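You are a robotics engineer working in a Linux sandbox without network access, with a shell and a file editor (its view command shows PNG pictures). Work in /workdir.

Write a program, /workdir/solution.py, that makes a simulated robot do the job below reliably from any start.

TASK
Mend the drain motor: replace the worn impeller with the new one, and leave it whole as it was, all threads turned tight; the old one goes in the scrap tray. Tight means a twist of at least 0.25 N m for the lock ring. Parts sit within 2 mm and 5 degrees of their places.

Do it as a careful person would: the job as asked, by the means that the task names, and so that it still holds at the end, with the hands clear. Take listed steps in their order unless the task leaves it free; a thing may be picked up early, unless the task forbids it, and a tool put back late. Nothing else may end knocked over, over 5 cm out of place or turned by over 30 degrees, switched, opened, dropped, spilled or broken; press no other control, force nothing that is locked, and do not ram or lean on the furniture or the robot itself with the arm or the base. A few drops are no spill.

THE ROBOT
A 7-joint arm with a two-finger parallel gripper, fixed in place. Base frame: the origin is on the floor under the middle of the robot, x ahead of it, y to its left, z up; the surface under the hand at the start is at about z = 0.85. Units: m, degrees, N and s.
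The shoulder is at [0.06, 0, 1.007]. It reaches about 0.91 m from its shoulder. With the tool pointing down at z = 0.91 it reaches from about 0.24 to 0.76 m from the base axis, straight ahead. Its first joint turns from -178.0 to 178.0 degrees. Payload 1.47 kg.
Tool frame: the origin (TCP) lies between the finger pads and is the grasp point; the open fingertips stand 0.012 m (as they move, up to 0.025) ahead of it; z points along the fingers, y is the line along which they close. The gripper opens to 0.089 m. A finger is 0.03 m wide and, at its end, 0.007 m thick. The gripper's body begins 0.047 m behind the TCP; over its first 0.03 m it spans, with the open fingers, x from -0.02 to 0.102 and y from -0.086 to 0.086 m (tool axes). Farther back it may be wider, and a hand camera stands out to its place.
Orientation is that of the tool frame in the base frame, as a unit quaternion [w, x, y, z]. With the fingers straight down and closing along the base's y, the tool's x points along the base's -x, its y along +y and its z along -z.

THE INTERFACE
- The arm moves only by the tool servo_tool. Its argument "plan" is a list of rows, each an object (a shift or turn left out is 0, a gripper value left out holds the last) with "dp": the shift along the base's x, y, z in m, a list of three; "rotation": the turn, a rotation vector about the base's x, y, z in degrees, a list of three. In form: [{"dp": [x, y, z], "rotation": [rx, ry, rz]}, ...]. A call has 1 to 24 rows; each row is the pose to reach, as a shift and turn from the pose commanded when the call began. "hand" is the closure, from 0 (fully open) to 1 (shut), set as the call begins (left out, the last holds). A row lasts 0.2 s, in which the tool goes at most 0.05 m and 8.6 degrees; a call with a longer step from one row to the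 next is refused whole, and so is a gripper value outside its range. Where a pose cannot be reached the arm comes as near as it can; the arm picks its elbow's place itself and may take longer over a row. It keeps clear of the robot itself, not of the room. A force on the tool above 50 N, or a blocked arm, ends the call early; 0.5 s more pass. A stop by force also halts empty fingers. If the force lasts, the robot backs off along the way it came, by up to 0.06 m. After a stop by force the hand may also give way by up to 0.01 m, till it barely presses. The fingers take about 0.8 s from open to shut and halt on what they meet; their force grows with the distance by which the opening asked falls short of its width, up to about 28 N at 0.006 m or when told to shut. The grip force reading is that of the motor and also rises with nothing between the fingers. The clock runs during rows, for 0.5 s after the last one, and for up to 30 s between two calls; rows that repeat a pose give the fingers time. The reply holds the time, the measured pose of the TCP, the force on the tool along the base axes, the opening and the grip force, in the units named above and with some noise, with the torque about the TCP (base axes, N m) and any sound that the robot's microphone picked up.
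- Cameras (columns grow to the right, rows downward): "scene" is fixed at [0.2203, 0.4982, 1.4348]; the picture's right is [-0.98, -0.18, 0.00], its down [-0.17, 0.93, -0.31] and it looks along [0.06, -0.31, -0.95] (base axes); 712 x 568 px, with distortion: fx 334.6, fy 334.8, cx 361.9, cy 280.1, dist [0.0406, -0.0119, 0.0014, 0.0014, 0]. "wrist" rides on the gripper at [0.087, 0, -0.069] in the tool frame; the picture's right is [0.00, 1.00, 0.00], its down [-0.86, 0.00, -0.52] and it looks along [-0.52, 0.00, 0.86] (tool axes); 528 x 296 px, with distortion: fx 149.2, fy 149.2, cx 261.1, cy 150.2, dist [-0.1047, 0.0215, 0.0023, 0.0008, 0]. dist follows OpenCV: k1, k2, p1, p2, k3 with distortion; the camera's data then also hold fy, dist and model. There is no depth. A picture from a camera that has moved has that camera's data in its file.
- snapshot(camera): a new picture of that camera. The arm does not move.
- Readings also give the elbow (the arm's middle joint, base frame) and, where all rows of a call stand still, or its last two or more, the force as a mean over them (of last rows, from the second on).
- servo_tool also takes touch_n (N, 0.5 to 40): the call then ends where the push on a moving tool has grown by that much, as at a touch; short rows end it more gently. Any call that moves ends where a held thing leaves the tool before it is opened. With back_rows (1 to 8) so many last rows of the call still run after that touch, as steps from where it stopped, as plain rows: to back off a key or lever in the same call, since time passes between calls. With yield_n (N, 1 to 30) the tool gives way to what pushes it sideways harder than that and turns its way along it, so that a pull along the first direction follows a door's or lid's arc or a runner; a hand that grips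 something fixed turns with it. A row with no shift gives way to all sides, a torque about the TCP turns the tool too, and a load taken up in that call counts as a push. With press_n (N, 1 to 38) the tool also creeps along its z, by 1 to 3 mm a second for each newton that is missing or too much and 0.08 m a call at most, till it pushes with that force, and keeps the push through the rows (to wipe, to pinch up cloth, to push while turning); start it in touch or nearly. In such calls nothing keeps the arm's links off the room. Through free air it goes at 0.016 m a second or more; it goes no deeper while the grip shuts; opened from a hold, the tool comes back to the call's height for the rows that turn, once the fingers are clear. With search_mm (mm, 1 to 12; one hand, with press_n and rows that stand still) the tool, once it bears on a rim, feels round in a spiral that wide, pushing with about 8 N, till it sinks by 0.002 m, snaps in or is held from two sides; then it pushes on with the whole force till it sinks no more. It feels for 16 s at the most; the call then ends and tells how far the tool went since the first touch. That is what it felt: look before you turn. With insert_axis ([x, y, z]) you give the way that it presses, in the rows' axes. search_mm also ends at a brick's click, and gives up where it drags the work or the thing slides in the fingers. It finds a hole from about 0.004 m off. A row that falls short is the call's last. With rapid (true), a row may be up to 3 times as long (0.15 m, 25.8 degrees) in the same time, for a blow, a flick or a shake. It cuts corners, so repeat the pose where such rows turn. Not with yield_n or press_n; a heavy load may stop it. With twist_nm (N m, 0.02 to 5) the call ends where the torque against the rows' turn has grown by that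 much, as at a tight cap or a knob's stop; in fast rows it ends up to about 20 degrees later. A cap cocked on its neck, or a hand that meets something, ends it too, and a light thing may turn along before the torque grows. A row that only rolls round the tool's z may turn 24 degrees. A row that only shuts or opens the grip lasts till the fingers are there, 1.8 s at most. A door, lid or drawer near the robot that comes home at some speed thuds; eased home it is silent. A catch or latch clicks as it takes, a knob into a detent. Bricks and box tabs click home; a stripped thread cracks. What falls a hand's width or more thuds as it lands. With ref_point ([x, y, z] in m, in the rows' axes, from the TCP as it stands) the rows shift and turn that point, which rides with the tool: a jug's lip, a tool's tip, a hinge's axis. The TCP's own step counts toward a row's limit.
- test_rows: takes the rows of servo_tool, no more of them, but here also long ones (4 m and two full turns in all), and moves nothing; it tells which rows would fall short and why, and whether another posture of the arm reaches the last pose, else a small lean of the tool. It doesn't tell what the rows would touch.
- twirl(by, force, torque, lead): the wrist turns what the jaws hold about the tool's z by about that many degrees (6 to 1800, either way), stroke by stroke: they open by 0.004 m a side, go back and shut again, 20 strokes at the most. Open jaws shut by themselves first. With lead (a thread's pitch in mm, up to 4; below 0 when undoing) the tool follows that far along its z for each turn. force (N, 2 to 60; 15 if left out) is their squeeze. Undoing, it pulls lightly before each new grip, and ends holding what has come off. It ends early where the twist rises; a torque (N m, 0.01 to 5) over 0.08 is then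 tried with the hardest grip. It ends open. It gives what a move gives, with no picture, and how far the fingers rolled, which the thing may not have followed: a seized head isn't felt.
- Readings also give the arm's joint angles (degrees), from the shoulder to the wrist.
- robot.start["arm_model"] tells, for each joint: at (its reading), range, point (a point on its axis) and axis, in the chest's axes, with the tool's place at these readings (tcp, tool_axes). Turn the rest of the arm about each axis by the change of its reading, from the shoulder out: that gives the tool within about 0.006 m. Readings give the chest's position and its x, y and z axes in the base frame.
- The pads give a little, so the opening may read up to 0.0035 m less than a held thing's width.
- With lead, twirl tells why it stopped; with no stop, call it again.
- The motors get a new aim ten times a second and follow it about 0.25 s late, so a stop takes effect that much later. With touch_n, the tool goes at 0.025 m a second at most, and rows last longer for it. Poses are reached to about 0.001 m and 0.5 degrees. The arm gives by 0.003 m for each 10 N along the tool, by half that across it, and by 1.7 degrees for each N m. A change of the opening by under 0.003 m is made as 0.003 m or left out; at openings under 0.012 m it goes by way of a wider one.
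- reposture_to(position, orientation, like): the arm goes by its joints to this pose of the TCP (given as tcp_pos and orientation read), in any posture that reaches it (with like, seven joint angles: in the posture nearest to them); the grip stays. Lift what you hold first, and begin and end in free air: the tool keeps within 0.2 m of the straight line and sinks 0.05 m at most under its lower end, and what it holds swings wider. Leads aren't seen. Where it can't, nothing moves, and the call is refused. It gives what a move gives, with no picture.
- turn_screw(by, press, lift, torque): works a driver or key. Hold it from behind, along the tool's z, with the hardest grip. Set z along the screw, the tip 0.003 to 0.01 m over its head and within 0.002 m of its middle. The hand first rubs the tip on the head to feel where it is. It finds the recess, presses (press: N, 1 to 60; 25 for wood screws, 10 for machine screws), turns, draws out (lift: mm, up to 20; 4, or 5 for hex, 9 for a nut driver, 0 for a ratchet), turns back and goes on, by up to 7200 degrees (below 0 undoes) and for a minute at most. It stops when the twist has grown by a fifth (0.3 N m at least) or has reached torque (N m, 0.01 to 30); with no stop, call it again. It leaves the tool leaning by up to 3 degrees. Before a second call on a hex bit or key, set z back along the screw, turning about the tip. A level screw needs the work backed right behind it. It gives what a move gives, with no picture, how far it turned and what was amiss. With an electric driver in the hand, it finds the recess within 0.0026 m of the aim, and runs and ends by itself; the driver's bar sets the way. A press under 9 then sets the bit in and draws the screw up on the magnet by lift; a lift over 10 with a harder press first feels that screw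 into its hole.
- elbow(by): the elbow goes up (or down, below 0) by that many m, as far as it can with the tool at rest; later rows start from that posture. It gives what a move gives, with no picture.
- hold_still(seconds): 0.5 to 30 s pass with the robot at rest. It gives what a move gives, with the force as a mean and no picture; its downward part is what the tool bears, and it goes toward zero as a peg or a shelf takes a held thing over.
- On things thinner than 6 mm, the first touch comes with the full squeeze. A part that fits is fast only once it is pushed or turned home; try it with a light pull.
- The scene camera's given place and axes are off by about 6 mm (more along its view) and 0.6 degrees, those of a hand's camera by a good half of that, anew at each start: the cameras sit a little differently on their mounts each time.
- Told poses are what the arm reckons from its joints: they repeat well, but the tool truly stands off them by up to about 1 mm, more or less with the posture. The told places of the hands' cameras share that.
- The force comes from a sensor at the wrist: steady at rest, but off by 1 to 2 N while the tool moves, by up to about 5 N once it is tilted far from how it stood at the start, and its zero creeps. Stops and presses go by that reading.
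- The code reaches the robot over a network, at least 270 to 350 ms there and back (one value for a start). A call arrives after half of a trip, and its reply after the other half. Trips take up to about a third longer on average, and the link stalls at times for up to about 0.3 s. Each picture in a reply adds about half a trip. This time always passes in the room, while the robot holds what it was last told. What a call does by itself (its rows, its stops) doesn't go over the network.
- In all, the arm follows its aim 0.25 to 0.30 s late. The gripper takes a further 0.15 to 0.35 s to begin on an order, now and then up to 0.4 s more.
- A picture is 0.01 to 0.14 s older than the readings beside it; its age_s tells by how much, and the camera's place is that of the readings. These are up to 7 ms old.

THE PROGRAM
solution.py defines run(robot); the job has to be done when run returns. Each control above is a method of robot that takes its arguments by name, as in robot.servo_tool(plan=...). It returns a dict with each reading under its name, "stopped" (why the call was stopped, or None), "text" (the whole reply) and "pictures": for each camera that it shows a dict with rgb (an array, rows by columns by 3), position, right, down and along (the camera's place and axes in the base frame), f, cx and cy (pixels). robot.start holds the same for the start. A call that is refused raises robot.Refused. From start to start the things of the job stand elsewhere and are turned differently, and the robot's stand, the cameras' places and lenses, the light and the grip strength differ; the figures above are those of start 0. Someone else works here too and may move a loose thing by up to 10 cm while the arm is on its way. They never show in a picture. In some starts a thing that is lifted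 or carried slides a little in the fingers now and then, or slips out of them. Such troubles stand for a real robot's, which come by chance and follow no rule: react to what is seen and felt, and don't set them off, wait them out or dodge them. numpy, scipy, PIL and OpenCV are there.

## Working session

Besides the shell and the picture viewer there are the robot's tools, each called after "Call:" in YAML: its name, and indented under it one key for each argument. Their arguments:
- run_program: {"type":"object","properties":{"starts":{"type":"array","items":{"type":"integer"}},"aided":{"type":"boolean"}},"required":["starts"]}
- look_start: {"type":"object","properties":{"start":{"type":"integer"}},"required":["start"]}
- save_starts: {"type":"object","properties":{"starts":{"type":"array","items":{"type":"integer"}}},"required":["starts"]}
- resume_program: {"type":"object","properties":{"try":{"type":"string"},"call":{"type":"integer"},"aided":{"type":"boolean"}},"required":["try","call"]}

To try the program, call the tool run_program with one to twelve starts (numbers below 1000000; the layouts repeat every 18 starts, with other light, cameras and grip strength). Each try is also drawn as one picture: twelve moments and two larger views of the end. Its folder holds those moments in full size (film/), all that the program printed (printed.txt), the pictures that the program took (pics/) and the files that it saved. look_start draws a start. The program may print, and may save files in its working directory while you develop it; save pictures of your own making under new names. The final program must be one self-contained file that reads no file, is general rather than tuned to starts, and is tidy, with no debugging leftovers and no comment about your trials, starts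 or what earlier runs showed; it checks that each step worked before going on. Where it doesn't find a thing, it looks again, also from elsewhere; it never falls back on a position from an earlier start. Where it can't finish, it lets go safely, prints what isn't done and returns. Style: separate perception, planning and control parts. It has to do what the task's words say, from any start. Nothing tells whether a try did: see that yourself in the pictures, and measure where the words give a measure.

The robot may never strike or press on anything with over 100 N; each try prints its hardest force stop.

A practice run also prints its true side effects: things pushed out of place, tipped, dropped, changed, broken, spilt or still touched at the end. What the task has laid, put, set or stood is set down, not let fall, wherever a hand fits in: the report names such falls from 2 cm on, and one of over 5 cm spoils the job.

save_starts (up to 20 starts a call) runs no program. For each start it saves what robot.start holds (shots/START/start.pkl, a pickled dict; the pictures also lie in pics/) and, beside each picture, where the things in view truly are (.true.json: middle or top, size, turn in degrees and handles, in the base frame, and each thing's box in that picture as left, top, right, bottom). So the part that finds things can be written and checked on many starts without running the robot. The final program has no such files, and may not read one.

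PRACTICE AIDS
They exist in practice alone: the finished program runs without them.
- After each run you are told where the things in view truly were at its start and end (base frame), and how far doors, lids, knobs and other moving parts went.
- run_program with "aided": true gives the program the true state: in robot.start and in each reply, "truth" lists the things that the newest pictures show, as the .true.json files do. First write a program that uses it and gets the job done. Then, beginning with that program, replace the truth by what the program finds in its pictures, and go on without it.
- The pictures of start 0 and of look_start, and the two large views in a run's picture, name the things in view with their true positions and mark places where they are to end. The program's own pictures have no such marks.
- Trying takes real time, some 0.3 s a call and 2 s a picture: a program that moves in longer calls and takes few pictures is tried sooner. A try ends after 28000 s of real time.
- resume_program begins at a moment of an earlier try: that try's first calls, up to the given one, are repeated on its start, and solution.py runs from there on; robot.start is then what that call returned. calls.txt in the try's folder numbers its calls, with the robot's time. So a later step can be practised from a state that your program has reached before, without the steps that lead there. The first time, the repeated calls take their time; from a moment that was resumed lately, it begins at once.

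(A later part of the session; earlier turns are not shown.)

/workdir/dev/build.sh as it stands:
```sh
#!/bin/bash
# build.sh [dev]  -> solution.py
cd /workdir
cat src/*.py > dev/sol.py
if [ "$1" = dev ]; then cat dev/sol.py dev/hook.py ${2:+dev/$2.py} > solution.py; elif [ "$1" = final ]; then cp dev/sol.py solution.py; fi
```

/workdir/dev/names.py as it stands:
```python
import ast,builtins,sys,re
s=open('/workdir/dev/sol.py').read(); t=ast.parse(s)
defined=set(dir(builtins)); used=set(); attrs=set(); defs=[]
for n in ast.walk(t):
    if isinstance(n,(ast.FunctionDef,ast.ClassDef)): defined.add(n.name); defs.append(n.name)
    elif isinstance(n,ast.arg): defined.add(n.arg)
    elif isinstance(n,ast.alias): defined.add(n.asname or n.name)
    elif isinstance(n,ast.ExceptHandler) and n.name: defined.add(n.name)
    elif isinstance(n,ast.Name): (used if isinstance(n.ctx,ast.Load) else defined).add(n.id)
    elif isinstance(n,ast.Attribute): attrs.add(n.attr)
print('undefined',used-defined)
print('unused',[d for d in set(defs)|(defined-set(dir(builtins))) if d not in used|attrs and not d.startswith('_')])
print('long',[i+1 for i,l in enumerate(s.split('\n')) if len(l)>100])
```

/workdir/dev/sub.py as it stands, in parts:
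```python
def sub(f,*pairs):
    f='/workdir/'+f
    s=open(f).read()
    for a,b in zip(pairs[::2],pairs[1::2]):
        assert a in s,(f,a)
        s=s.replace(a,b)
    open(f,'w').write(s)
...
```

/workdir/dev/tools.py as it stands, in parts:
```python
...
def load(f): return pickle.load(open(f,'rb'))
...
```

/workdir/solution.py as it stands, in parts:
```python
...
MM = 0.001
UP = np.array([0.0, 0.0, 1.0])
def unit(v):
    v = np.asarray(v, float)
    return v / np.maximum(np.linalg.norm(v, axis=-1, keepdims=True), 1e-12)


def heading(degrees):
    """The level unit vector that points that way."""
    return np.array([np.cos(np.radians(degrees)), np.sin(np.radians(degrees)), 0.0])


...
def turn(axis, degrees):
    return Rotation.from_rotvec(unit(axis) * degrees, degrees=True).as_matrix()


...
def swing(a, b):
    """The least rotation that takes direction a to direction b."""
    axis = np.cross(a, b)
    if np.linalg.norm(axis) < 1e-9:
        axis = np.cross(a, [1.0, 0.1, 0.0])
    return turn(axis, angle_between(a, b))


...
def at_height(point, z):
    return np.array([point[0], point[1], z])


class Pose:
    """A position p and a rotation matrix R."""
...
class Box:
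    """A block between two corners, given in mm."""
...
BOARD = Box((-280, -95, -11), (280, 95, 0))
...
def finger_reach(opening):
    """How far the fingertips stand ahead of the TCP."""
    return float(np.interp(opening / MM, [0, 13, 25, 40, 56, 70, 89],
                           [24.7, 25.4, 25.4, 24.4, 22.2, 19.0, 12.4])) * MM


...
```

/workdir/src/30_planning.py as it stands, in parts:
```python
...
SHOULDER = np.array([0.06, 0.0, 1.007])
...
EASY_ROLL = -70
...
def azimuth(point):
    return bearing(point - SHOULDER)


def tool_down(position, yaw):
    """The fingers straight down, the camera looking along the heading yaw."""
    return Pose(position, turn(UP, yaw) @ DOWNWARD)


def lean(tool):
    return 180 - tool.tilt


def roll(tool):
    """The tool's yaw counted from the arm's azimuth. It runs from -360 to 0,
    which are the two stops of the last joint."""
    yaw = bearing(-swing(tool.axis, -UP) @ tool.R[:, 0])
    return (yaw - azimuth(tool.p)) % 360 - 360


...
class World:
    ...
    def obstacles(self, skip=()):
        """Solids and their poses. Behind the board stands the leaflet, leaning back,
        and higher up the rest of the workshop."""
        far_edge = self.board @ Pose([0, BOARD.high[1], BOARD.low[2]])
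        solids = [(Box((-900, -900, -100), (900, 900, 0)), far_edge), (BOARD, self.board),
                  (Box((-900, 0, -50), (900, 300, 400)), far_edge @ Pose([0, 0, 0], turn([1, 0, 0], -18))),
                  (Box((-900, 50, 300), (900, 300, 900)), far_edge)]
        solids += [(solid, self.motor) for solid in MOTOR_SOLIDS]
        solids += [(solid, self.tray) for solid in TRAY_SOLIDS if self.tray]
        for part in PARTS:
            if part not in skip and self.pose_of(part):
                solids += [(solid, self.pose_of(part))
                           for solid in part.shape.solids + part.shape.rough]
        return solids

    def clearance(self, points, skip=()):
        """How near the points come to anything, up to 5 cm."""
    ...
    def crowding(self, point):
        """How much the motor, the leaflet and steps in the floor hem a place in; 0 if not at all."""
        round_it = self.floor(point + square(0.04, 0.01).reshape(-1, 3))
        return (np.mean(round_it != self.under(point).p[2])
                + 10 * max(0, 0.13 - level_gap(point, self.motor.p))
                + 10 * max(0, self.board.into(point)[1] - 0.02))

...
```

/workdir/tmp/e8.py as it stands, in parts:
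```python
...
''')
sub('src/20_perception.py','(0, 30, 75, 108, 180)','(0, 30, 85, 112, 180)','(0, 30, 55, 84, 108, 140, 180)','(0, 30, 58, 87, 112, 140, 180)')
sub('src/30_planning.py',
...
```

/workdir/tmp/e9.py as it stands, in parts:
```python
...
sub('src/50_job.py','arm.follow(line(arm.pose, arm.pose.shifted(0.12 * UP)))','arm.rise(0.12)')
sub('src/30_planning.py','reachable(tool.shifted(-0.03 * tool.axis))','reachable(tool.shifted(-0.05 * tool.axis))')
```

```bash
cd /workdir && cat src/50_job.py
```

```text
# ======================================================================================
# The job
# ======================================================================================

TRIES = 8
TIGHT = 0.25
LOOKING_OPENING = 0.08


class Job:
    """The steps of the repair. Each can be begun again from whatever a setback left behind."""

    def __init__(self, robot):
        self.arm, self.camera = Arm(robot), WristCamera()
        self.first_picture = robot.start["pictures"]["wrist"]
        self.world = None

    @property
    def yaw(self):
        return azimuth(self.world.motor.p) + EASY_ROLL

    # Looking

    def look(self, past_part=True):
        view = self.camera.view(self.arm.picture(), self.arm.measured.p, self.arm.opening)
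        if past_part and self.arm.part:
            view.mask((view.tool @ self.arm.hold).out(self.arm.part.shape.skin))
        return view

    def go(self, goal):
        self.arm.travel(self.world.route(self.arm.pose, goal, self.arm.body()))

    def look_round(self, target):
        """Two close views of a place from different sides, or none if it is out of reach."""
        arm = self.arm
        if not arm.part and arm.opening < LOOKING_OPENING - 5 * MM:
            self.go(arm.pose.shifted(0.02 * UP))
            arm.set_opening(LOOKING_OPENING)
        views = []
        for tool in sorted(self.world.viewpoints(target, arm.body(), bool(arm.part)),
                           key=lambda tool: abs(roll(tool) - roll(arm.pose))):
            self.go(tool)
            views.append(self.look())
        return views

    def overviews(self, near):
        """Views from high up, first of a place and then of the rest of the board."""
        for tool in self.world.lookouts(near, self.arm.body()):
            self.go(tool)
            yield self.look()

    def survey(self):
        """Finds the board and the motor, in the first picture or else from other places."""
        arm = self.arm
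        views = [self.camera.view(self.first_picture, arm.measured.p, arm.opening)]
        for direction in (45, 15, 75, -15, 105, None):
            board = find_board(views[-2:], at_height(arm.pose.p, BENCH_HEIGHT - BOARD.low[2]))
            motor = board and find_motor(views[-1:], board, [WORN, COVER, RING])
            if motor:
                break
            if direction is None:
                raise Setback("the motor is not to be seen")
            arm.unfold(tool_down(SHOULDER + 0.36 * heading(direction) + 0.16 * UP, direction - 40))
            views.append(self.look())
        self.world = World(board, motor)
        arm.unfold(self.world.rest())

    def calibrate(self):
        """Measures the camera's mount and the motor together, and feels the motor's height."""
        world, arm = self.world, self.arm
        head = head_shape(world.mounted)
        views = [self.look()]
        world.motor = find_motor(views, world.board, world.mounted) or world.motor
        for tool in world.circuit(arm.body()):
            self.go(tool)
            views.append(self.look())
        world.motor = self.camera.calibrate(views, head, world.motor)
        if len(views) < 4 or min(match([view], head, world.motor) for view in views) < 0.4:
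            raise Setback("the pictures of the motor do not agree")
        top = world.seat(RING).p + RING.shape.bounds.high[2] * UP
        touch = tool_down(top + finger_reach(0.037) * UP, self.yaw)
        self.go(touch.shifted(0.05 * UP))
        arm.set_opening(0.037)
        if not motor_stands(self.look(), world.motor, world.mounted, 3 * MM):
            raise Setback("the motor has moved")
        arm.move(touch.shifted(12 * MM * UP))
        if not arm.feel(touch.shifted(-8 * MM * UP), 2):
            raise Setback("the lock ring is not where it was seen")
        rise = (arm.measured.p[2] - touch.p[2]) * UP
        arm.move(touch.shifted(0.05 * UP))
        world.motor = self.camera.calibrate(views, head, world.motor.shifted(rise))
        world.board = find_board(views, world.board.p + rise) or world.board.shifted(rise)
        world.motor = settle_motor(views, turned_motor(views, world.motor), world.mounted)

    def find_motor_anew(self):
        world = self.world
        for view in self.overviews(world.motor.p):
            motor = find_motor([view], world.board, world.mounted)
            if motor:
                if level_gap(motor.p, world.motor.p) > 5 * MM:
                    world.motor = motor
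                return
        raise Setback("the motor is not to be seen")

    def measure_motor(self):
        """Measures the motor from two sides. Gives the views."""
        world, shape = self.world, motor_shape(self.world.mounted)
        for _ in range(2):
            views = self.look_round(at_height(world.motor.p, world.head_top))
            guess = slid(views, shape, world.motor, square(9 * MM, 1.5 * MM))
            motor = settle_motor(views, turned_motor(views, guess), world.mounted)
            if match(views, head_shape(world.mounted), motor) > 0.38:
                world.motor = motor
                return views
            self.find_motor_anew()
        raise Setback("the motor does not look as it should")

    def locate_tray(self, views=()):
        world = self.world
        for view in itertools.chain(views, self.overviews((world.tray or world.motor).p)):
            tray = find_tray([view], world.board)
            if tray:
                world.tray = tray
                return
        raise Setback("the scrap tray is not to be seen")

    def guesses(self, part):
        """Places worth a close look for a part: where it was last, then what overviews show."""
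        world, tried = self.world, []
        last = world.loose.get(part)
        if last:
            yield last
        for view in self.overviews((last or world.motor).p):
            for other in PARTS:
                if other is not part and world.pose_of(other):
                    view.mask(world.pose_of(other).out(other.shape.skin))
            centre, half = (last.p, 0.25) if last else (world.board.p, 0.4)
            guess = scan(view, part, centre, half, world.floor, tried)
            if guess:
                tried.append(guess.p)
                yield guess

    def locate(self, part):
        """Finds a part that is thought to be loose and measures its pose. Gives the views."""
        world = self.world
        for guess in self.guesses(part):
            world.loose[part] = guess
            views = self.look_round(guess.out(part.shape.bounds.middle) + 15 * MM * UP)
            del world.loose[part]
            if level_gap(guess.p, world.motor.p) < 0.04 and sits(views, part, world.seat(part)):
                world.mounted.append(part)
                return views
            pose = views and find_part(views, part, guess, world.floor)
            if pose:
                world.loose[part] = pose
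                return views
        raise Setback(f"the {part.name} is not to be seen")

    # Taking and setting down

    def push_out(self, part):
        """Pushes a part gently out of a tight place with the shut fingers."""
        world, arm = self.world, self.arm
        push = world.pushing(part, self.yaw)
        if push:
            tool, way = push
            self.go(tool.shifted(-0.06 * tool.axis))
            arm.set_opening(0)
            arm.move(tool.shifted(-0.04 * tool.axis))
            if not arm.feel(tool, 4):
                arm.feel(tool.shifted(way), 4)
                world.loose[part] = world.loose[part].shifted(0.8 * (arm.pose.p - tool.p))
            arm.back_off(0.04)

    def grip(self, part):
        """Measures a part and closes the fingers on it. Gives its pose in the tool frame."""
        world, arm = self.world, self.arm
        if part not in world.mounted:
            self.locate(part)
        if part in world.mounted:
            self.measure_motor()
        pose = world.pose_of(part)
        threaded = part is RING and world.on_axis(pose)
        tool = world.grasp(part, azimuth(pose.p) + world.stroke()[0] if threaded else self.yaw)
        if not tool:
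            if part in world.loose and not world.on_axis(pose):
                self.push_out(part)
            raise Setback(f"there was no room to grip the {part.name}")
        hold = tool.inverse() @ pose
        grip = part.grip(lean(hold))
        self.go(tool.shifted(-0.05 * tool.axis))
        arm.set_opening(grip.opening)
        view = self.look()
        if not (motor_stands(view, world.motor, world.mounted, 1.5 * MM) if part in world.mounted
                else match([view], part.shape, pose) > 0.25):
            raise Setback(f"the {part.name} has moved")
        arm.move(tool.shifted(-0.035 * tool.axis))
        if arm.feel(tool, 5):
            raise Setback(f"the fingers met something beside the {part.name}")
        arm.close_on(part, grip)
        hold.p[[0, 2]] = arm.measured.into(pose.p)[[0, 2]]
        return hold

    def take(self, part):
        """Grips a part and draws it clear. Tells whether it was taken standing and from above."""
        world, arm = self.world, self.arm
        hold, pose = self.grip(part), world.pose_of(part)
        if part is RING and world.on_axis(pose):
            self.unscrew()
        if part in world.mounted:
            world.mounted.remove(part)
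        world.loose.pop(part, None)
        arm.part, arm.hold = part, hold
        start = arm.pose
        rise = max(world.head_top - pose.p[2], 0) if world.on_axis(pose) else 0
        if arm.feel(start.shifted((rise + 8 * MM) * UP), 6):
            arm.feel(start, 4)
            self.let_go()
            raise Setback(f"the {part.name} does not come free")
        return pose.tilt < 4 and lean(start) < 6

    def let_go(self):
        arm = self.arm
        self.world.loose[arm.part] = arm.measured @ arm.hold
        arm.set_opening(arm.grip.opening)
        arm.back_off(0.03)

    def set_down(self, tool):
        """Brings the held part to rest by feel, at about this pose of the tool."""
        arm, part = self.arm, self.arm.part
        self.go(tool.shifted(0.025 * UP))
        arm.feel(tool.shifted(-10 * MM * UP), 3)
        if arm.measured.p[2] > tool.p[2] + 10 * MM:
            arm.move(tool.shifted(0.04 * UP))
            raise Setback(f"something lies under the {part.name}")
        self.let_go()
        pose = self.world.loose[part]
        if pose.tilt < 50:
            self.world.loose[part] = pose.stood_at(pose.out(part.shape.skin)[:, 2].min())

    def park(self):
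        """Puts the held part on a bare place of the bench, as upright as its hold allows."""
        world, arm = self.world, self.arm
        self.go(arm.pose.shifted(0.02 * UP))
        best, least = None, np.inf
        for view in itertools.chain([self.look()], self.overviews(world.motor.p)):
            tool = world.setting_down(arm.part, arm.hold, world.parking(view), self.yaw)
            if tool and (tool @ arm.hold).tilt < least:
                best, least = tool, (tool @ arm.hold).tilt
            if least < max(lean(arm.hold) - 30, 50):
                break
        if not best:
            raise Setback("there is no free place on the bench")
        self.set_down(best)

    # The lock ring's thread

    def regrip(self, new_roll, height):
        """Opens the fingers round the ring, turns back and grips it again."""
        arm, motor = self.arm, self.world.motor
        arm.set_opening(RING.grip().opening)
        tool = tool_down(at_height(motor.p, height), azimuth(motor.p) + new_roll)
        arm.travel(line(arm.pose, tool))
        arm.close_on(RING, RING.grip())

    def ring_is_free(self):
        arm = self.arm
        start = arm.pose
        if not arm.feel(start.shifted(4 * MM * UP), 3):
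            return True
        arm.follow([start])
        return False

    def unscrew(self):
        """Undoes the gripped ring stroke by stroke, till a light pull lifts it."""
        arm, world = self.arm, self.world
        first, last = world.stroke()
        turned = 360 * (world.pose_of(RING).p[2] - world.seat(RING).p[2]) / THREAD_PITCH
        while turned < THREAD_TURN + 500:
            if turned > THREAD_TURN - 200 and self.ring_is_free():
                return
            if roll(arm.pose) > first + 30:
                self.regrip(first, arm.pose.p[2])
            if turned < 15:
                turned += arm.twist(15, THREAD_PITCH, 1.5, twist_nm=0.9)
            turned += arm.twist(last - roll(arm.pose), THREAD_PITCH, 7.5, twist_nm=0.6)
            if arm.reading["stopped"]:
                raise Setback("the lock ring does not turn")
        raise Setback("the lock ring does not come off")

    def run_down(self):
        """Turns the ring, which rests on its thread, down till it bears."""
        arm, home = self.arm, self.world.ring_grip()[2]
        last, first = self.world.stroke()
        self.regrip(first, home + THREAD_LENGTH)
        turned = 0
        while turned < THREAD_TURN + 600:
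            if roll(arm.pose) < last + 10:
                self.regrip(first, max(arm.pose.p[2], home + MM))
            near_home = arm.pose.p[2] < home + 3 * MM
            rate, limit = (2.5, 0.15) if near_home else (7.5, 0.25)
            turned -= arm.twist(max(last - roll(arm.pose), -20 * rate), THREAD_PITCH, rate,
                                twist_nm=limit)
            if arm.reading["stopped"] or arm.torque > limit:
                if not near_home:
                    raise Setback("the lock ring binds before it is home")
                return
        raise Setback("the lock ring does not take its thread")

    def tighten(self):
        """Turns the ring on in small steps, bearing down on the motor to keep it in place.
        The margin over what counts as tight is given up in part if the fingers keep slipping."""
        arm, world = self.arm, self.world
        for grip, margin in enumerate((0.14, 0.14, 0.12, 0.1, 0.07, 0.05)):
            self.regrip(world.stroke()[1] - 4 * grip, world.ring_grip()[2] + 0.5 * MM)
            arm.follow([arm.pose.shifted(-3 * MM * UP)])
            for _ in range(10):
                arm.twist(-2.5 if arm.torque < TIGHT else -1.7, 0, 1.3)
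                if arm.torque > TIGHT + margin:
                    return
        raise Setback("the lock ring does not get tight")

    # The steps

    def take_stock(self):
        self.locate_tray()
        self.locate(NEW)

    def set_aside(self, part):
        if not self.world.out_of_the_way(part):
            self.take(part)
            self.park()

    def worn_is_scrapped(self):
        world = self.world
        self.locate_tray(() if WORN in world.mounted else self.locate(WORN))
        return WORN in world.loose and world.in_tray(world.loose[WORN])

    def scrap_worn(self):
        world, arm = self.world, self.arm
        if self.worn_is_scrapped():
            return
        self.take(WORN)
        self.go(tool_down(world.tray.p + 0.11 * UP - 0.03 * heading(self.yaw), self.yaw))
        self.locate_tray([self.look()])
        tool = world.setting_down(WORN, arm.hold, world.tray_spots(), self.yaw)
        if not tool:
            raise Setback("there is no room to reach into the scrap tray")
        self.set_down(tool)
        if not self.worn_is_scrapped():
            raise Setback("the worn impeller is not in the tray")

    def line_up(self, part):
        """Brings the held part before the motor and checks both.
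        Gives the tool's pose with the part in its seat."""
        world, arm = self.world, self.arm
        for _ in range(3):
            yaw = azimuth(world.motor.p) + world.stroke()[1] if part is RING else self.yaw
            tool = world.placing(part, arm.hold, [world.seat(part)], yaw, part.period)
            if not tool:
                raise Setback(f"there is no room to fit the {part.name}")
            self.go(tool.shifted((world.rise(part) + 0.016) * UP - 0.04 * tool.R[:, 0]))
            view = self.look(past_part=False)
            if has_slid(view, part, arm.hold):
                raise Setback(f"the {part.name} has slid in the fingers")
            view.mask((view.tool @ arm.hold).out(part.shape.skin))
            if motor_stands(view, world.motor, world.mounted, 0.8 * MM):
                return tool
            self.measure_motor()
        raise Setback("the motor does not stay in place")

    def seat_part(self, part):
        """Takes a part and lowers it into its seat, the lock ring onto its thread."""
        world, arm = self.world, self.arm
        if not self.take(part):
            self.park()
            if not self.take(part):
                raise Setback(f"the {part.name} does not stand yet")
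        tool = self.line_up(part)
        above = tool.shifted((world.rise(part) + 0.016) * UP)
        rest = tool.shifted(THREAD_LENGTH * UP) if part is RING else tool
        arm.move(above)
        arm.move(above.shifted(-8 * MM * UP))
        arm.feel(rest.shifted(-7 * MM * UP), 4 if part is RING else 6)
        if arm.measured.p[2] > rest.p[2] + 1.5 * MM:
            arm.feel_for_hole()
        if arm.measured.p[2] > rest.p[2] + 1.5 * MM:
            arm.move(Pose(at_height(arm.pose.p, above.p[2]), arm.pose.R), step=0.01)
            raise Setback(f"the {part.name} does not go into its seat")

    def fit_on(self, part):
        world, arm = self.world, self.arm
        self.seat_part(part)
        if part is RING:
            world.loose[RING] = world.seat(RING).shifted(THREAD_LENGTH * UP)
            self.run_down()
            self.tighten()
        world.loose.pop(part, None)
        world.mounted.append(part)
        arm.set_opening(part.grip().opening)
        arm.back_off(0.035)
        try:
            if not sits(self.measure_motor(), part, world.seat(part)):
                raise Setback(f"the {part.name} does not sit in its place")
        except Setback:
            world.mounted.remove(part)
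            world.loose[part] = world.seat(part)
            raise

    def withdraw(self):
        """Gets the hand empty and takes it clear of the work."""
        arm = self.arm
        if arm.part:
            self.park()
        else:
            arm.set_opening(min(arm.opening + 0.016, FULL_OPENING))
            arm.back_off(0.04)
        try:
            self.go(self.world.rest())
        except Setback:
            arm.rise(0.12)
        arm.unfold(self.world.rest())

    def recover(self, setback):
        """Clears the hand and takes a fresh look at the motor and at what has been lost."""
        world = self.world
        if isinstance(setback, Slip):
            world.loose[setback.part] = world.under(setback.pose.p)
        self.withdraw()
        self.find_motor_anew()
        if isinstance(setback, Slip):
            self.locate(setback.part)

    def attempt(self, step, *arguments):
        """Does a step, beginning it again after a setback. Tells whether it is done."""
        setback = None
        for _ in range(TRIES):
            try:
                if setback and self.world:
                    self.recover(setback)
                step(*arguments)
                return True
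            except (Setback, ValueError, cv2.error) as error:
                setback = error
                print(f"Setback: {error}.")
        return False

    def give_up(self):
        """Leaves what is held on whatever lies under it, if there is no better place."""
        arm = self.arm
        for put_down_here in (False, True):
            try:
                if arm.part and put_down_here:
                    arm.feel(Pose(at_height(arm.pose.p, BENCH_HEIGHT), arm.pose.R), 3)
                    self.let_go()
                return self.withdraw()
            except Setback as error:
                print(f"Setback: {error}.")

    def run(self):
        steps = [("find the motor", self.survey),
                 ("measure the motor", self.calibrate),
                 ("find the tray and the new impeller", self.take_stock),
                 ("take the lock ring off", self.set_aside, RING),
                 ("take the pump cover off", self.set_aside, COVER),
                 ("put the worn impeller in the tray", self.scrap_worn),
                 ("fit the new impeller", self.fit_on, NEW),
                 ("fit the pump cover", self.fit_on, COVER),
                 ("fit and tighten the lock ring", self.fit_on, RING),
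                 ("check that the worn impeller is still in the tray", self.scrap_worn),
                 ("move the hand clear", self.withdraw)]
        for k, (_, *step) in enumerate(steps):
            if not self.attempt(*step):
                if self.world:
                    self.give_up()
                print("Not done: " + "; ".join(entry[0] for entry in steps[k:]) + ".")
                return
        print("The drain motor is mended.")


def run(robot):
    Job(robot).run()
```

```bash
cd /workdir && dev/build.sh && awk 'length > 100 {print NR": "length": "$0}' dev/sol.py; cat dev/sub.py
```

```text
428: 102:         return np.clip(0.5 + np.minimum(self.tones - low, high - self.tones).min(axis=2) / 0.06, 0, 1)
818: 102:     return (level > 0.22 and np.linalg.norm(wrist) > 0.27 and np.hypot(level - 0.076, wrist[2]) < 0.64
824: 102:     lean_a, lean_b = (Rotation.from_matrix(swing(-UP, end.axis)).as_rotvec() for end in (start, goal))
904: 107:                   (Box((-900, 0, -50), (900, 300, 400)), far_edge @ Pose([0, 0, 0], turn([1, 0, 0], -18))),
962: 102:                     options.append((height + abs(ahead) + 0.0003 * abs(side - EASY_ROLL), side, tool))
987: 104:                 point = at_height(SHOULDER + distance * heading(azimuth(place)), self.board.p[2] + 0.21)
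1048: 101:         """How much the motor, the leaflet and steps in the floor hem a place in; 0 if not at all."""
1058: 104:         ways = [length * heading(angle) for angle in range(0, 360, 20) for length in (0.04, 0.06, 0.09)]
1059: 103:         for way in sorted(ways, key=lambda way: self.crowding(middle + way) + 2 * np.linalg.norm(way)):
1061: 101:                     self.clearance(skin + s * way, [part]) > -MM for s in (0.1, 0.25, 0.5, 0.75, 1)):
1074: 104:                 tool = Pose(foot + (height * UP - back * unit(way)) * MM - finger_reach(0) * R[:, 2], R)
def sub(f,*pairs):
    f='/workdir/'+f
    s=open(f).read()
    for a,b in zip(pairs[::2],pairs[1::2]):
        assert a in s,(f,a)
        s=s.replace(a,b)
    open(f,'w').write(s)
def between(f,a,b,new):
    f='/workdir/'+f
    s=open(f).read(); i=s.index(a); j=s.index(b,i) if b else len(s)
    open(f,'w').write(s[:i]+new+s[j:])
```

```bash
cd /workdir && cp -r src dev/src_backup_0340 && cat > /tmp/t.py <<'EOF'
import sys; sys.path.insert(0,'/workdir/dev')
from sub import *
sub('src/20_perception.py',
'''        return np.clip(0.5 + np.minimum(self.tones - low, high - self.tones).min(axis=2) / 0.06, 0, 1)
''','''        within = np.minimum(self.tones - low, high - self.tones).min(axis=2)
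        return np.clip(0.5 + within / 0.06, 0, 1)
''')
sub('src/30_planning.py',
'''    return (level > 0.22 and np.linalg.norm(wrist) > 0.27 and np.hypot(level - 0.076, wrist[2]) < 0.64
            and lean(tool) < (76 if outward else 42) and -342 < roll(tool) < -18)
''','''    return (level > 0.22 and np.linalg.norm(wrist) > 0.27
            and np.hypot(level - 0.076, wrist[2]) < 0.64
            and lean(tool) < (76 if outward else 42) and -342 < roll(tool) < -18)
''',
'''    lean_a, lean_b = (Rotation.from_matrix(swing(-UP, end.axis)).as_rotvec() for end in (start, goal))
    yaw_a, yaw_b = (roll(end) + azimuth(end.p) for end in (start, goal))
''','''    ends = start, goal
    lean_a, lean_b = (Rotation.from_matrix(swing(-UP, end.axis)).as_rotvec() for end in ends)
    yaw_a, yaw_b = (roll(end) + azimuth(end.p) for end in ends)
''',
'''        solids = [(Box((-900, -900, -100), (900, 900, 0)), far_edge), (BOARD, self.board),
                  (Box((-900, 0, -50), (900, 300, 400)), far_edge @ Pose([0, 0, 0], turn([1, 0, 0], -18))),
''','''        leaning = far_edge @ Pose([0, 0, 0], turn([1, 0, 0], -18))
        solids = [(Box((-900, -900, -100), (900, 900, 0)), far_edge), (BOARD, self.board),
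                  (Box((-900, 0, -50), (900, 300, 400)), leaning),
''',
'''                    options.append((height + abs(ahead) + 0.0003 * abs(side - EASY_ROLL), side, tool))
''','''                    cost = height + abs(ahead) + 0.0003 * abs(side - EASY_ROLL)
                    options.append((cost, side, tool))
''',
'''                point = at_height(SHOULDER + distance * heading(azimuth(place)), self.board.p[2] + 0.21)
                tool = tool_down(point, azimuth(place) + side)
''','''                point = SHOULDER + distance * heading(azimuth(place))
                tool = tool_down(at_height(point, self.board.p[2] + 0.21), azimuth(place) + side)
''',
'''        """How much the motor, the leaflet and steps in the floor hem a place in; 0 if not at all."""
''','''        """How much the motor, the leaflet and steps in the floor hem a place in, from 0 up."""
''',
'''        ways = [length * heading(angle) for angle in range(0, 360, 20) for length in (0.04, 0.06, 0.09)]
        for way in sorted(ways, key=lambda way: self.crowding(middle + way) + 2 * np.linalg.norm(way)):
            if self.crowding(middle + way) < self.crowding(middle) and all(
                    self.clearance(skin + s * way, [part]) > -MM for s in (0.1, 0.25, 0.5, 0.75, 1)):
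                yield way
''','''        ways = [length * heading(angle)
                for angle in range(0, 360, 20) for length in (0.04, 0.06, 0.09)]
        ways.sort(key=lambda way: self.crowding(middle + way) + 2 * np.linalg.norm(way))
        for way in ways:
            if (self.crowding(middle + way) < self.crowding(middle)
                    and all(self.clearance(skin + s * way, [part]) > -MM
                            for s in (0.1, 0.25, 0.5, 0.75, 1))):
                yield way
''',
'''                tool = Pose(foot + (height * UP - back * unit(way)) * MM - finger_reach(0) * R[:, 2], R)
''','''                tips = foot + (height * UP - back * unit(way)) * MM
                tool = Pose(tips - finger_reach(0) * R[:, 2], R)
''')
EOF
python /tmp/t.py && dev/build.sh final && python dev/names.py; python -c "
import ast;ast.parse(open('/workdir/solution.py').read())"; grep -n "open(\|truth\|pickle" solution.py; wc solution.py
```

```text
undefined set()
unused []
long []
 1757  9401 80887 solution.py
```

Call:
run_program:
  starts: [202,203,204,205,206,207]

```text
start 202: the program ran to its end; ended at 681 s after 260 calls; force stops 0; side effects: none; picture: runs/027_start202/film.png
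truly, at the start (base frame, m): drain motor body middle [0.4, 0.369, 0.901], turned -53.0 degrees; new impeller middle [0.512, 0.133, 0.876], turned -90.0 degrees; pump cover middle [0.4, 0.369, 0.952], turned -53.0 degrees; lock ring middle [0.4, 0.369, 0.935], turned -53.0 degrees; scrap top [0.613, 0.258, 0.865], turned -39.0 degrees; drain motor board middle [0.444, 0.326, 0.855], turned -43.0 degrees; scrap tray middle [0.613, 0.258, 0.872], turned -39.0 degrees; button press lever middle [0.738, 0.383, 1.142], turned to -0.0 degrees (shut 0.0, open 45.0); press ram middle [0.721, 0.41, 0.998], slid to -0.0 (shut 0.0, open 0.052); leaflet middle [0.471, 0.542, 0.997], turned -45.0 degrees
truly, at the end (base frame, m): drain motor body middle [0.401, 0.37, 0.901], turned -53.0 degrees; pump cover middle [0.402, 0.37, 0.952], turned -52.0 degrees; lock ring middle [0.401, 0.37, 0.935], turned 2.0 degrees; worn impeller middle [0.6, 0.243, 0.88], turned -49.0 degrees; scrap top [0.613, 0.258, 0.865], turned -39.0 degrees; drain motor board middle [0.444, 0.326, 0.855], turned -43.0 degrees; leaflet middle [0.471, 0.542, 0.997], turned -45.0 degrees; scrap tray middle [0.613, 0.258, 0.872], turned -39.0 degrees; laundry brush middle [0.163, 0.559, 0.871], turned -35.0 degrees; sealer arm middle [0.516, 0.621, 1.021], turned to -28.0 degrees (shut -28.0, open 0.0); button press lever middle [0.738, 0.383, 1.142], turned to -0.0 degrees (shut 0.0, open 45.0); press ram middle [0.721, 0.41, 0.998], slid to -0.0 (shut 0.0, open 0.052)
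truly, parts that move: button press lever turns from 0 (shut) to 45 (open) degrees: -0 at the start, -0 to -0 on the way, -0 at the end; press ram slides from 0 (shut) to 52 (open) mm: -0 at the start, -0 to -0 on the way, -0 at the end; sealer arm turns from -28 (shut) to 0 (open) degrees: -28 at the start, -28 to -28 on the way, -28 at the end; print key slides from 0 (shut) to 3 (open) mm: -0 at the start, -0 to -0 on the way, -0 at the end; ultrasonic timer turns from 0 (shut) to 270 (open) degrees: 0 at the start, 0 to 0 on the way, 0 at the end; printer switch turns from 0 (shut) to 50 (open) degrees: -0 at the start, -0 to -0 on the way, -0 at the end; sealer heat dial turns from 0 (shut) to 240 (open) degrees: 0 at the start, 0 to 0 on the way, 0 at the end; laundry scale tare button slides from 0 (shut) to 2 (open) mm: -0 at the start, -0 to -0 on the way, -0 at the end
The drain motor is mended.

start 203: the program ran to its end; ended at 639 s after 251 calls; force stops 0; side effects: none; picture: runs/027_start203/film.png
truly, at the start (base frame, m): drain motor body middle [0.381, 0.421, 0.901], turned -35.0 degrees; new impeller middle [0.433, 0.296, 0.876], turned -89.0 degrees; pump cover middle [0.381, 0.421, 0.952], turned -35.0 degrees; lock ring middle [0.381, 0.421, 0.935], turned -35.0 degrees; scrap top [0.505, 0.193, 0.865], turned -100.0 degrees; drain motor board middle [0.385, 0.4, 0.855], turned -45.0 degrees; scrap tray middle [0.505, 0.193, 0.872], turned -100.0 degrees; leaflet middle [0.4, 0.613, 0.997], turned -45.0 degrees
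truly, at the end (base frame, m): drain motor body middle [0.381, 0.422, 0.901], turned -35.0 degrees; pump cover middle [0.381, 0.422, 0.952], turned -35.0 degrees; lock ring middle [0.381, 0.422, 0.935], turned 26.0 degrees; worn impeller middle [0.507, 0.193, 0.88], turned -42.0 degrees; scrap top [0.505, 0.193, 0.865], turned -100.0 degrees; drain motor board middle [0.385, 0.4, 0.855], turned -45.0 degrees; scrap tray middle [0.505, 0.193, 0.872], turned -100.0 degrees; leaflet middle [0.4, 0.613, 0.997], turned -45.0 degrees; press ram middle [0.65, 0.481, 0.998], slid to -0.0 (shut 0.0, open 0.052); sealer arm middle [0.445, 0.692, 1.021], turned to -28.0 degrees (shut -28.0, open 0.0); sealer heat dial middle [0.481, 0.609, 0.886], turned to 0.0 degrees (shut 0.0, open 240.0)
truly, parts that move: press ram slides from 0 (shut) to 52 (open) mm: -0 at the start, -0 to -0 on the way, -0 at the end; sealer arm turns from -28 (shut) to 0 (open) degrees: -28 at the start, -28 to -28 on the way, -28 at the end; sealer heat dial turns from 0 (shut) to 240 (open) degrees: 0 at the start, 0 to 0 on the way, 0 at the end; ultrasonic timer turns from 0 (shut) to 270 (open) degrees: 0 at the start, 0 to 0 on the way, 0 at the end; print key slides from 0 (shut) to 3 (open) mm: -0 at the start, -0 to -0 on the way, -0 at the end; printer switch turns from 0 (shut) to 50 (open) degrees: -0 at the start, -0 to -0 on the way, -0 at the end; laundry scale tare button slides from 0 (shut) to 2 (open) mm: -0 at the start, -0 to -0 on the way, -0 at the end; button press lever turns from 0 (shut) to 45 (open) degrees: -0 at the start, -0 to -0 on the way, -0 at the end
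The drain motor is mended.

start 204: the program ran to its end; ended at 551 s after 238 calls; force stops 0; side effects: none; picture: runs/027_start204/film.png
truly, at the start (base frame, m): drain motor body middle [0.381, 0.378, 0.901], turned -66.0 degrees; new impeller middle [0.472, 0.286, 0.876], turned 59.0 degrees; pump cover middle [0.381, 0.378, 0.952], turned -66.0 degrees; lock ring middle [0.381, 0.378, 0.935], turned -66.0 degrees; scrap top [0.534, 0.23, 0.865], turned -47.0 degrees; drain motor board middle [0.374, 0.398, 0.855], turned -47.0 degrees; leaflet middle [0.436, 0.648, 0.997], turned -45.0 degrees; laundry brush middle [0.127, 0.665, 0.871], turned -35.0 degrees; sealer arm middle [0.48, 0.727, 1.021], turned to -28.0 degrees (shut -28.0, open 0.0)
truly, at the end (base frame, m): drain motor body middle [0.382, 0.378, 0.901], turned -66.0 degrees; pump cover middle [0.382, 0.378, 0.952], turned -57.0 degrees; lock ring middle [0.292, 0.5, 0.869], turned 96.0 degrees; worn impeller middle [0.535, 0.23, 0.88], turned -70.0 degrees; scrap top [0.534, 0.23, 0.865], turned -47.0 degrees; drain motor board middle [0.374, 0.399, 0.855], turned -47.0 degrees; scrap tray middle [0.534, 0.23, 0.872], turned -47.0 degrees; leaflet middle [0.436, 0.648, 0.997], turned -45.0 degrees; button press lever middle [0.703, 0.489, 1.142], turned to -0.0 degrees (shut 0.0, open 45.0)
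truly, parts that move: sealer arm turns from -28 (shut) to 0 (open) degrees: -28 at the start, -28 to -28 on the way, -28 at the end; button press lever turns from 0 (shut) to 45 (open) degrees: -0 at the start, -0 to -0 on the way, -0 at the end; sealer heat dial turns from 0 (shut) to 240 (open) degrees: 0 at the start, 0 to 0 on the way, 0 at the end; press ram slides from 0 (shut) to 52 (open) mm: -0 at the start, -0 to -0 on the way, -0 at the end; ultrasonic timer turns from 0 (shut) to 270 (open) degrees: 0 at the start, 0 to 0 on the way, 0 at the end; printer switch turns from 0 (shut) to 50 (open) degrees: -0 at the start, -0 to -0 on the way, -0 at the end
Setback: something lies under the lock ring.
Setback: something lies under the lock ring.
Setback: something lies under the lock ring.
Setback: something lies under the lock ring.
Setback: something lies under the lock ring.
Setback: something lies under the lock ring.
Setback: something lies under the lock ring.
Setback: something lies under the lock ring.
Setback: something lies under the lock ring.
Not done: fit and tighten the lock ring; check that the worn impeller is still in the tray; move the hand clear.

start 205: the program ran to its end; ended at 613 s after 249 calls; force stops 0; side effects: none; picture: runs/027_start205/film.png
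truly, at the start (base frame, m): drain motor body middle [0.319, 0.45, 0.901], turned -35.0 degrees; new impeller middle [0.367, 0.27, 0.876], turned -3.0 degrees; pump cover middle [0.319, 0.45, 0.952], turned -35.0 degrees; lock ring middle [0.319, 0.45, 0.935], turned -35.0 degrees; worn impeller middle [0.319, 0.45, 0.938], turned -35.0 degrees; scrap top [0.48, 0.217, 0.865], turned 144.0 degrees; laundry brush middle [0.092, 0.629, 0.871], turned -35.0 degrees
truly, at the end (base frame, m): drain motor body middle [0.319, 0.45, 0.901], turned -35.0 degrees; new impeller middle [0.319, 0.45, 0.938], turned 27.0 degrees; pump cover middle [0.32, 0.45, 0.952], turned -35.0 degrees; lock ring middle [0.319, 0.45, 0.935], turned 16.0 degrees; worn impeller middle [0.482, 0.217, 0.88], turned -31.0 degrees; scrap top [0.48, 0.217, 0.865], turned 144.0 degrees; drain motor board middle [0.358, 0.386, 0.855], turned -46.0 degrees; leaflet middle [0.4, 0.613, 0.997], turned -45.0 degrees; scrap tray middle [0.48, 0.217, 0.872], turned 144.0 degrees; laundry brush middle [0.092, 0.629, 0.871], turned -35.0 degrees
truly, parts that move: ultrasonic timer turns from 0 (shut) to 270 (open) degrees: 0 at the start, 0 to 0 on the way, 0 at the end; printer switch turns from 0 (shut) to 50 (open) degrees: -0 at the start, -0 to -0 on the way, -0 at the end; laundry scale tare button slides from 0 (shut) to 2 (open) mm: -0 at the start, -0 to -0 on the way, -0 at the end; button press lever turns from 0 (shut) to 45 (open) degrees: -0 at the start, -0 to -0 on the way, -0 at the end; press ram slides from 0 (shut) to 52 (open) mm: -0 at the start, -0 to -0 on the way, -0 at the end
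The drain motor is mended.

start 206: the program ran to its end; ended at 667 s after 260 calls; force stops 0; side effects: none; picture: runs/027_start206/film.png
truly, at the start (base frame, m): drain motor body middle [0.411, 0.403, 0.901], turned -50.0 degrees; new impeller middle [0.554, 0.355, 0.876], turned 15.0 degrees; pump cover middle [0.411, 0.403, 0.952], turned -50.0 degrees; lock ring middle [0.411, 0.403, 0.935], turned -50.0 degrees; worn impeller middle [0.411, 0.403, 0.938], turned -50.0 degrees; scrap top [0.561, 0.254, 0.865], turned -46.0 degrees; laundry brush middle [0.127, 0.665, 0.871], turned -35.0 degrees; drain motor board middle [0.401, 0.422, 0.855], turned -46.0 degrees
truly, at the end (base frame, m): drain motor body middle [0.411, 0.403, 0.901], turned -50.0 degrees; new impeller middle [0.411, 0.404, 0.938], turned -27.0 degrees; pump cover middle [0.411, 0.403, 0.952], turned -49.0 degrees; lock ring middle [0.411, 0.403, 0.935], turned -1.0 degrees; worn impeller middle [0.564, 0.254, 0.88], turned -49.0 degrees; scrap top [0.561, 0.254, 0.865], turned -46.0 degrees; drain motor board middle [0.401, 0.422, 0.855], turned -46.0 degrees; scrap tray middle [0.561, 0.254, 0.872], turned -46.0 degrees; leaflet middle [0.436, 0.648, 0.997], turned -45.0 degrees; button press lever middle [0.703, 0.489, 1.142], turned to -0.0 degrees (shut 0.0, open 45.0)
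truly, parts that move: button press lever turns from 0 (shut) to 45 (open) degrees: -0 at the start, -0 to -0 on the way, -0 at the end; sealer heat dial turns from 0 (shut) to 240 (open) degrees: 0 at the start, 0 to 0 on the way, 0 at the end; press ram slides from 0 (shut) to 52 (open) mm: -0 at the start, -0 to -0 on the way, -0 at the end; sealer arm turns from -28 (shut) to 0 (open) degrees: -28 at the start, -28 to -28 on the way, -28 at the end; ultrasonic timer turns from 0 (shut) to 270 (open) degrees: 0 at the start, 0 to 0 on the way, 0 at the end; print key slides from 0 (shut) to 3 (open) mm: -0 at the start, -0 to -0 on the way, -0 at the end
The drain motor is mended.

start 207: the program ran to its end; ended at 642 s after 258 calls; force stops 0; side effects: none; picture: runs/027_start207/film.png
truly, at the start (base frame, m): drain motor body middle [0.324, 0.372, 0.901], turned -59.0 degrees; new impeller middle [0.289, 0.496, 0.876], turned -131.0 degrees; pump cover middle [0.324, 0.372, 0.952], turned -59.0 degrees; lock ring middle [0.324, 0.372, 0.935], turned -59.0 degrees; scrap top [0.479, 0.236, 0.865], turned -45.0 degrees; scrap tray middle [0.479, 0.236, 0.872], turned -45.0 degrees
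truly, at the end (base frame, m): drain motor body middle [0.325, 0.372, 0.901], turned -60.0 degrees; pump cover middle [0.325, 0.373, 0.952], turned -60.0 degrees; lock ring middle [0.325, 0.372, 0.935], turned -6.0 degrees; worn impeller middle [0.48, 0.236, 0.88], turned -60.0 degrees; scrap top [0.479, 0.236, 0.865], turned -45.0 degrees; drain motor board middle [0.315, 0.4, 0.855], turned -45.0 degrees; scrap tray middle [0.479, 0.236, 0.872], turned -45.0 degrees; leaflet middle [0.33, 0.613, 0.997], turned -45.0 degrees; button press lever middle [0.597, 0.454, 1.142], turned to -0.0 degrees (shut 0.0, open 45.0); press ram middle [0.58, 0.481, 0.998], slid to -0.0 (shut 0.0, open 0.052); sealer arm middle [0.374, 0.692, 1.021], turned to -28.0 degrees (shut -28.0, open 0.0)
truly, parts that move: button press lever turns from 0 (shut) to 45 (open) degrees: -0 at the start, -0 to -0 on the way, -0 at the end; press ram slides from 0 (shut) to 52 (open) mm: -0 at the start, -0 to -0 on the way, -0 at the end; sealer arm turns from -28 (shut) to 0 (open) degrees: -28 at the start, -28 to -28 on the way, -28 at the end; ultrasonic timer turns from 0 (shut) to 270 (open) degrees: 0 at the start, 0 to 0 on the way, 0 at the end
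The drain motor is mended.
```

View /workdir/runs/027_start204/film.png

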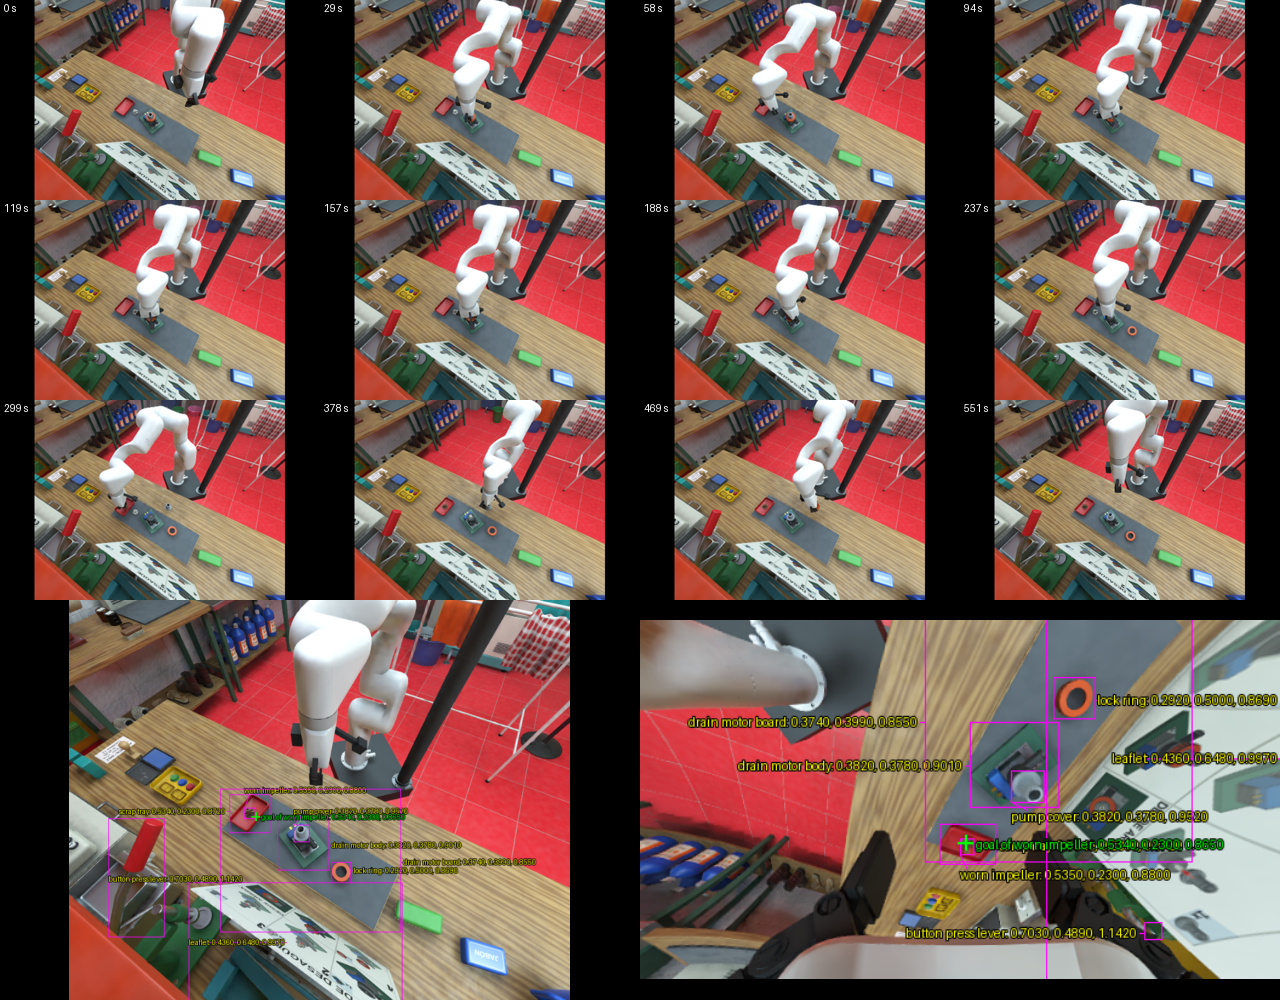

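```bash
cd /workdir && ls runs/027_start204 runs/027_start204/pics | tail -40; wc -l runs/027_start204/calls.txt; sed -n 150,240p runs/027_start204/calls.txt | cut -c1-220
```

```text
183_wrist.json
183_wrist.png
185_wrist.json
185_wrist.png
187_wrist.json
187_wrist.png
190_wrist.json
190_wrist.png
193_wrist.json
193_wrist.png
199_wrist.json
199_wrist.png
209_wrist.json
209_wrist.png
211_wrist.json
211_wrist.png
214_wrist.json
214_wrist.png
216_wrist.json
216_wrist.png
219_wrist.json
219_wrist.png
226_wrist.json
226_wrist.png
231_wrist.json
231_wrist.png
236_wrist.json
236_wrist.png
242_wrist.json
242_wrist.png
247_wrist.json
247_wrist.png
253_wrist.json
253_wrist.png
258_wrist.json
258_wrist.png
263_wrist.json
263_wrist.png
269_wrist.json
269_wrist.png
238 runs/027_start204/calls.txt
150 369.0 s servo_tool
151 369.3 s snapshot
152 373.1 s servo_tool
153 373.4 s snapshot
154 377.7 s servo_tool
155 378.1 s snapshot
156 380.9 s servo_tool
157 382.7 s servo_tool
158 383.1 s snapshot
159 384.5 s servo_tool
160 388.5 s servo_tool
161 390.2 s servo_tool
162 392.1 s servo_tool
163 396.0 s servo_tool
164 396.3 s snapshot
165 398.0 s servo_tool
166 399.3 s servo_tool
167 403.4 s servo_tool
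168 405.1 s servo_tool
169 406.9 s servo_tool
170 408.8 s servo_tool
171 410.6 s servo_tool
172 413.4 s servo_tool
173 413.7 s snapshot
174 417.9 s servo_tool
175 418.3 s snapshot
176 422.3 s servo_tool
177 422.6 s snapshot
178 426.8 s servo_tool
179 427.2 s snapshot
180 435.9 s servo_tool
181 437.3 s servo_tool
182 437.7 s snapshot
183 439.1 s servo_tool
184 443.1 s servo_tool
185 445.3 s servo_tool
186 447.1 s servo_tool
187 449.0 s servo_tool
188 449.3 s snapshot
189 453.2 s servo_tool
190 455.5 s servo_tool
191 456.9 s servo_tool
192 458.8 s servo_tool
193 459.2 s snapshot
194 462.9 s servo_tool
195 465.2 s servo_tool
196 466.7 s servo_tool
197 468.5 s servo_tool
198 468.9 s snapshot
199 472.4 s servo_tool
200 474.8 s servo_tool
201 476.3 s servo_tool
202 478.1 s servo_tool
203 478.4 s snapshot
204 481.9 s servo_tool
205 484.4 s servo_tool
206 485.8 s servo_tool
207 487.7 s servo_tool
208 488.0 s snapshot
209 491.5 s servo_tool
210 494.0 s servo_tool
211 495.4 s servo_tool
212 497.3 s servo_tool
213 497.6 s snapshot
214 501.4 s servo_tool
215 503.8 s servo_tool
216 505.3 s servo_tool
217 507.1 s servo_tool
218 507.5 s snapshot
219 510.9 s servo_tool
220 513.3 s servo_tool
221 514.7 s servo_tool
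222 516.6 s servo_tool
223 516.9 s snapshot
224 520.4 s servo_tool
225 522.8 s servo_tool
226 524.3 s servo_tool
227 526.2 s servo_tool
228 526.6 s snapshot
229 530.1 s servo_tool
230 532.6 s servo_tool
231 534.0 s servo_tool
232 537.6 s servo_tool
233 539.2 s servo_tool
234 541.0 s servo_tool
235 542.6 s servo_tool
236 544.5 s servo_tool
237 548.8 s servo_tool
238 550.6 s reposture_to
```

```bash
cd /workdir && ls runs/027_start204/pics/*.png | tail -16; python - <<'EOF'
import cv2, numpy as np, json, glob
fs=sorted(glob.glob('/workdir/runs/027_start204/pics/*_wrist.png'))[-13:-7]
ims=[]
for f in fs:
    im=cv2.imread(f); im=cv2.resize(im,None,fx=1.4,fy=1.4,interpolation=cv2.INTER_CUBIC)
    j=json.load(open(f[:-4]+'.json'))
    print(f, j.get('position'), j.get('along'))
    cv2.putText(im,f[-14:],(5,20),0,0.6,(0,255,255),2)
    ims.append(im)
cv2.imwrite('/tmp/m.png',np.vstack([np.hstack(ims[i:i+2]) for i in range(0,6,2)]))
EOF
```

```text
runs/027_start204/pics/193_wrist.png
runs/027_start204/pics/199_wrist.png
runs/027_start204/pics/209_wrist.png
runs/027_start204/pics/211_wrist.png
runs/027_start204/pics/214_wrist.png
runs/027_start204/pics/216_wrist.png
runs/027_start204/pics/219_wrist.png
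runs/027_start204/pics/226_wrist.png
runs/027_start204/pics/231_wrist.png
runs/027_start204/pics/236_wrist.png
runs/027_start204/pics/242_wrist.png
runs/027_start204/pics/247_wrist.png
runs/027_start204/pics/253_wrist.png
runs/027_start204/pics/258_wrist.png
runs/027_start204/pics/263_wrist.png
runs/027_start204/pics/269_wrist.png
/workdir/runs/027_start204/pics/211_wrist.png [0.3019, 0.3435, 1.0831] [0.4704, 0.213, -0.8564]
/workdir/runs/027_start204/pics/214_wrist.png [0.2075, 0.4184, 0.9937] [0.3907, 0.333, -0.8582]
/workdir/runs/027_start204/pics/216_wrist.png [0.2169, 0.5407, 0.9935] [0.3379, -0.396, -0.8538]
/workdir/runs/027_start204/pics/219_wrist.png [0.2046, 0.4603, 0.9826] [0.6432, 0.304, -0.7028]
/workdir/runs/027_start204/pics/226_wrist.png [0.2159, 0.4642, 0.962] [0.643, 0.3055, -0.7024]
/workdir/runs/027_start204/pics/231_wrist.png [0.2013, 0.5407, 1.0432] [0.1775, -0.0652, -0.9819]
```

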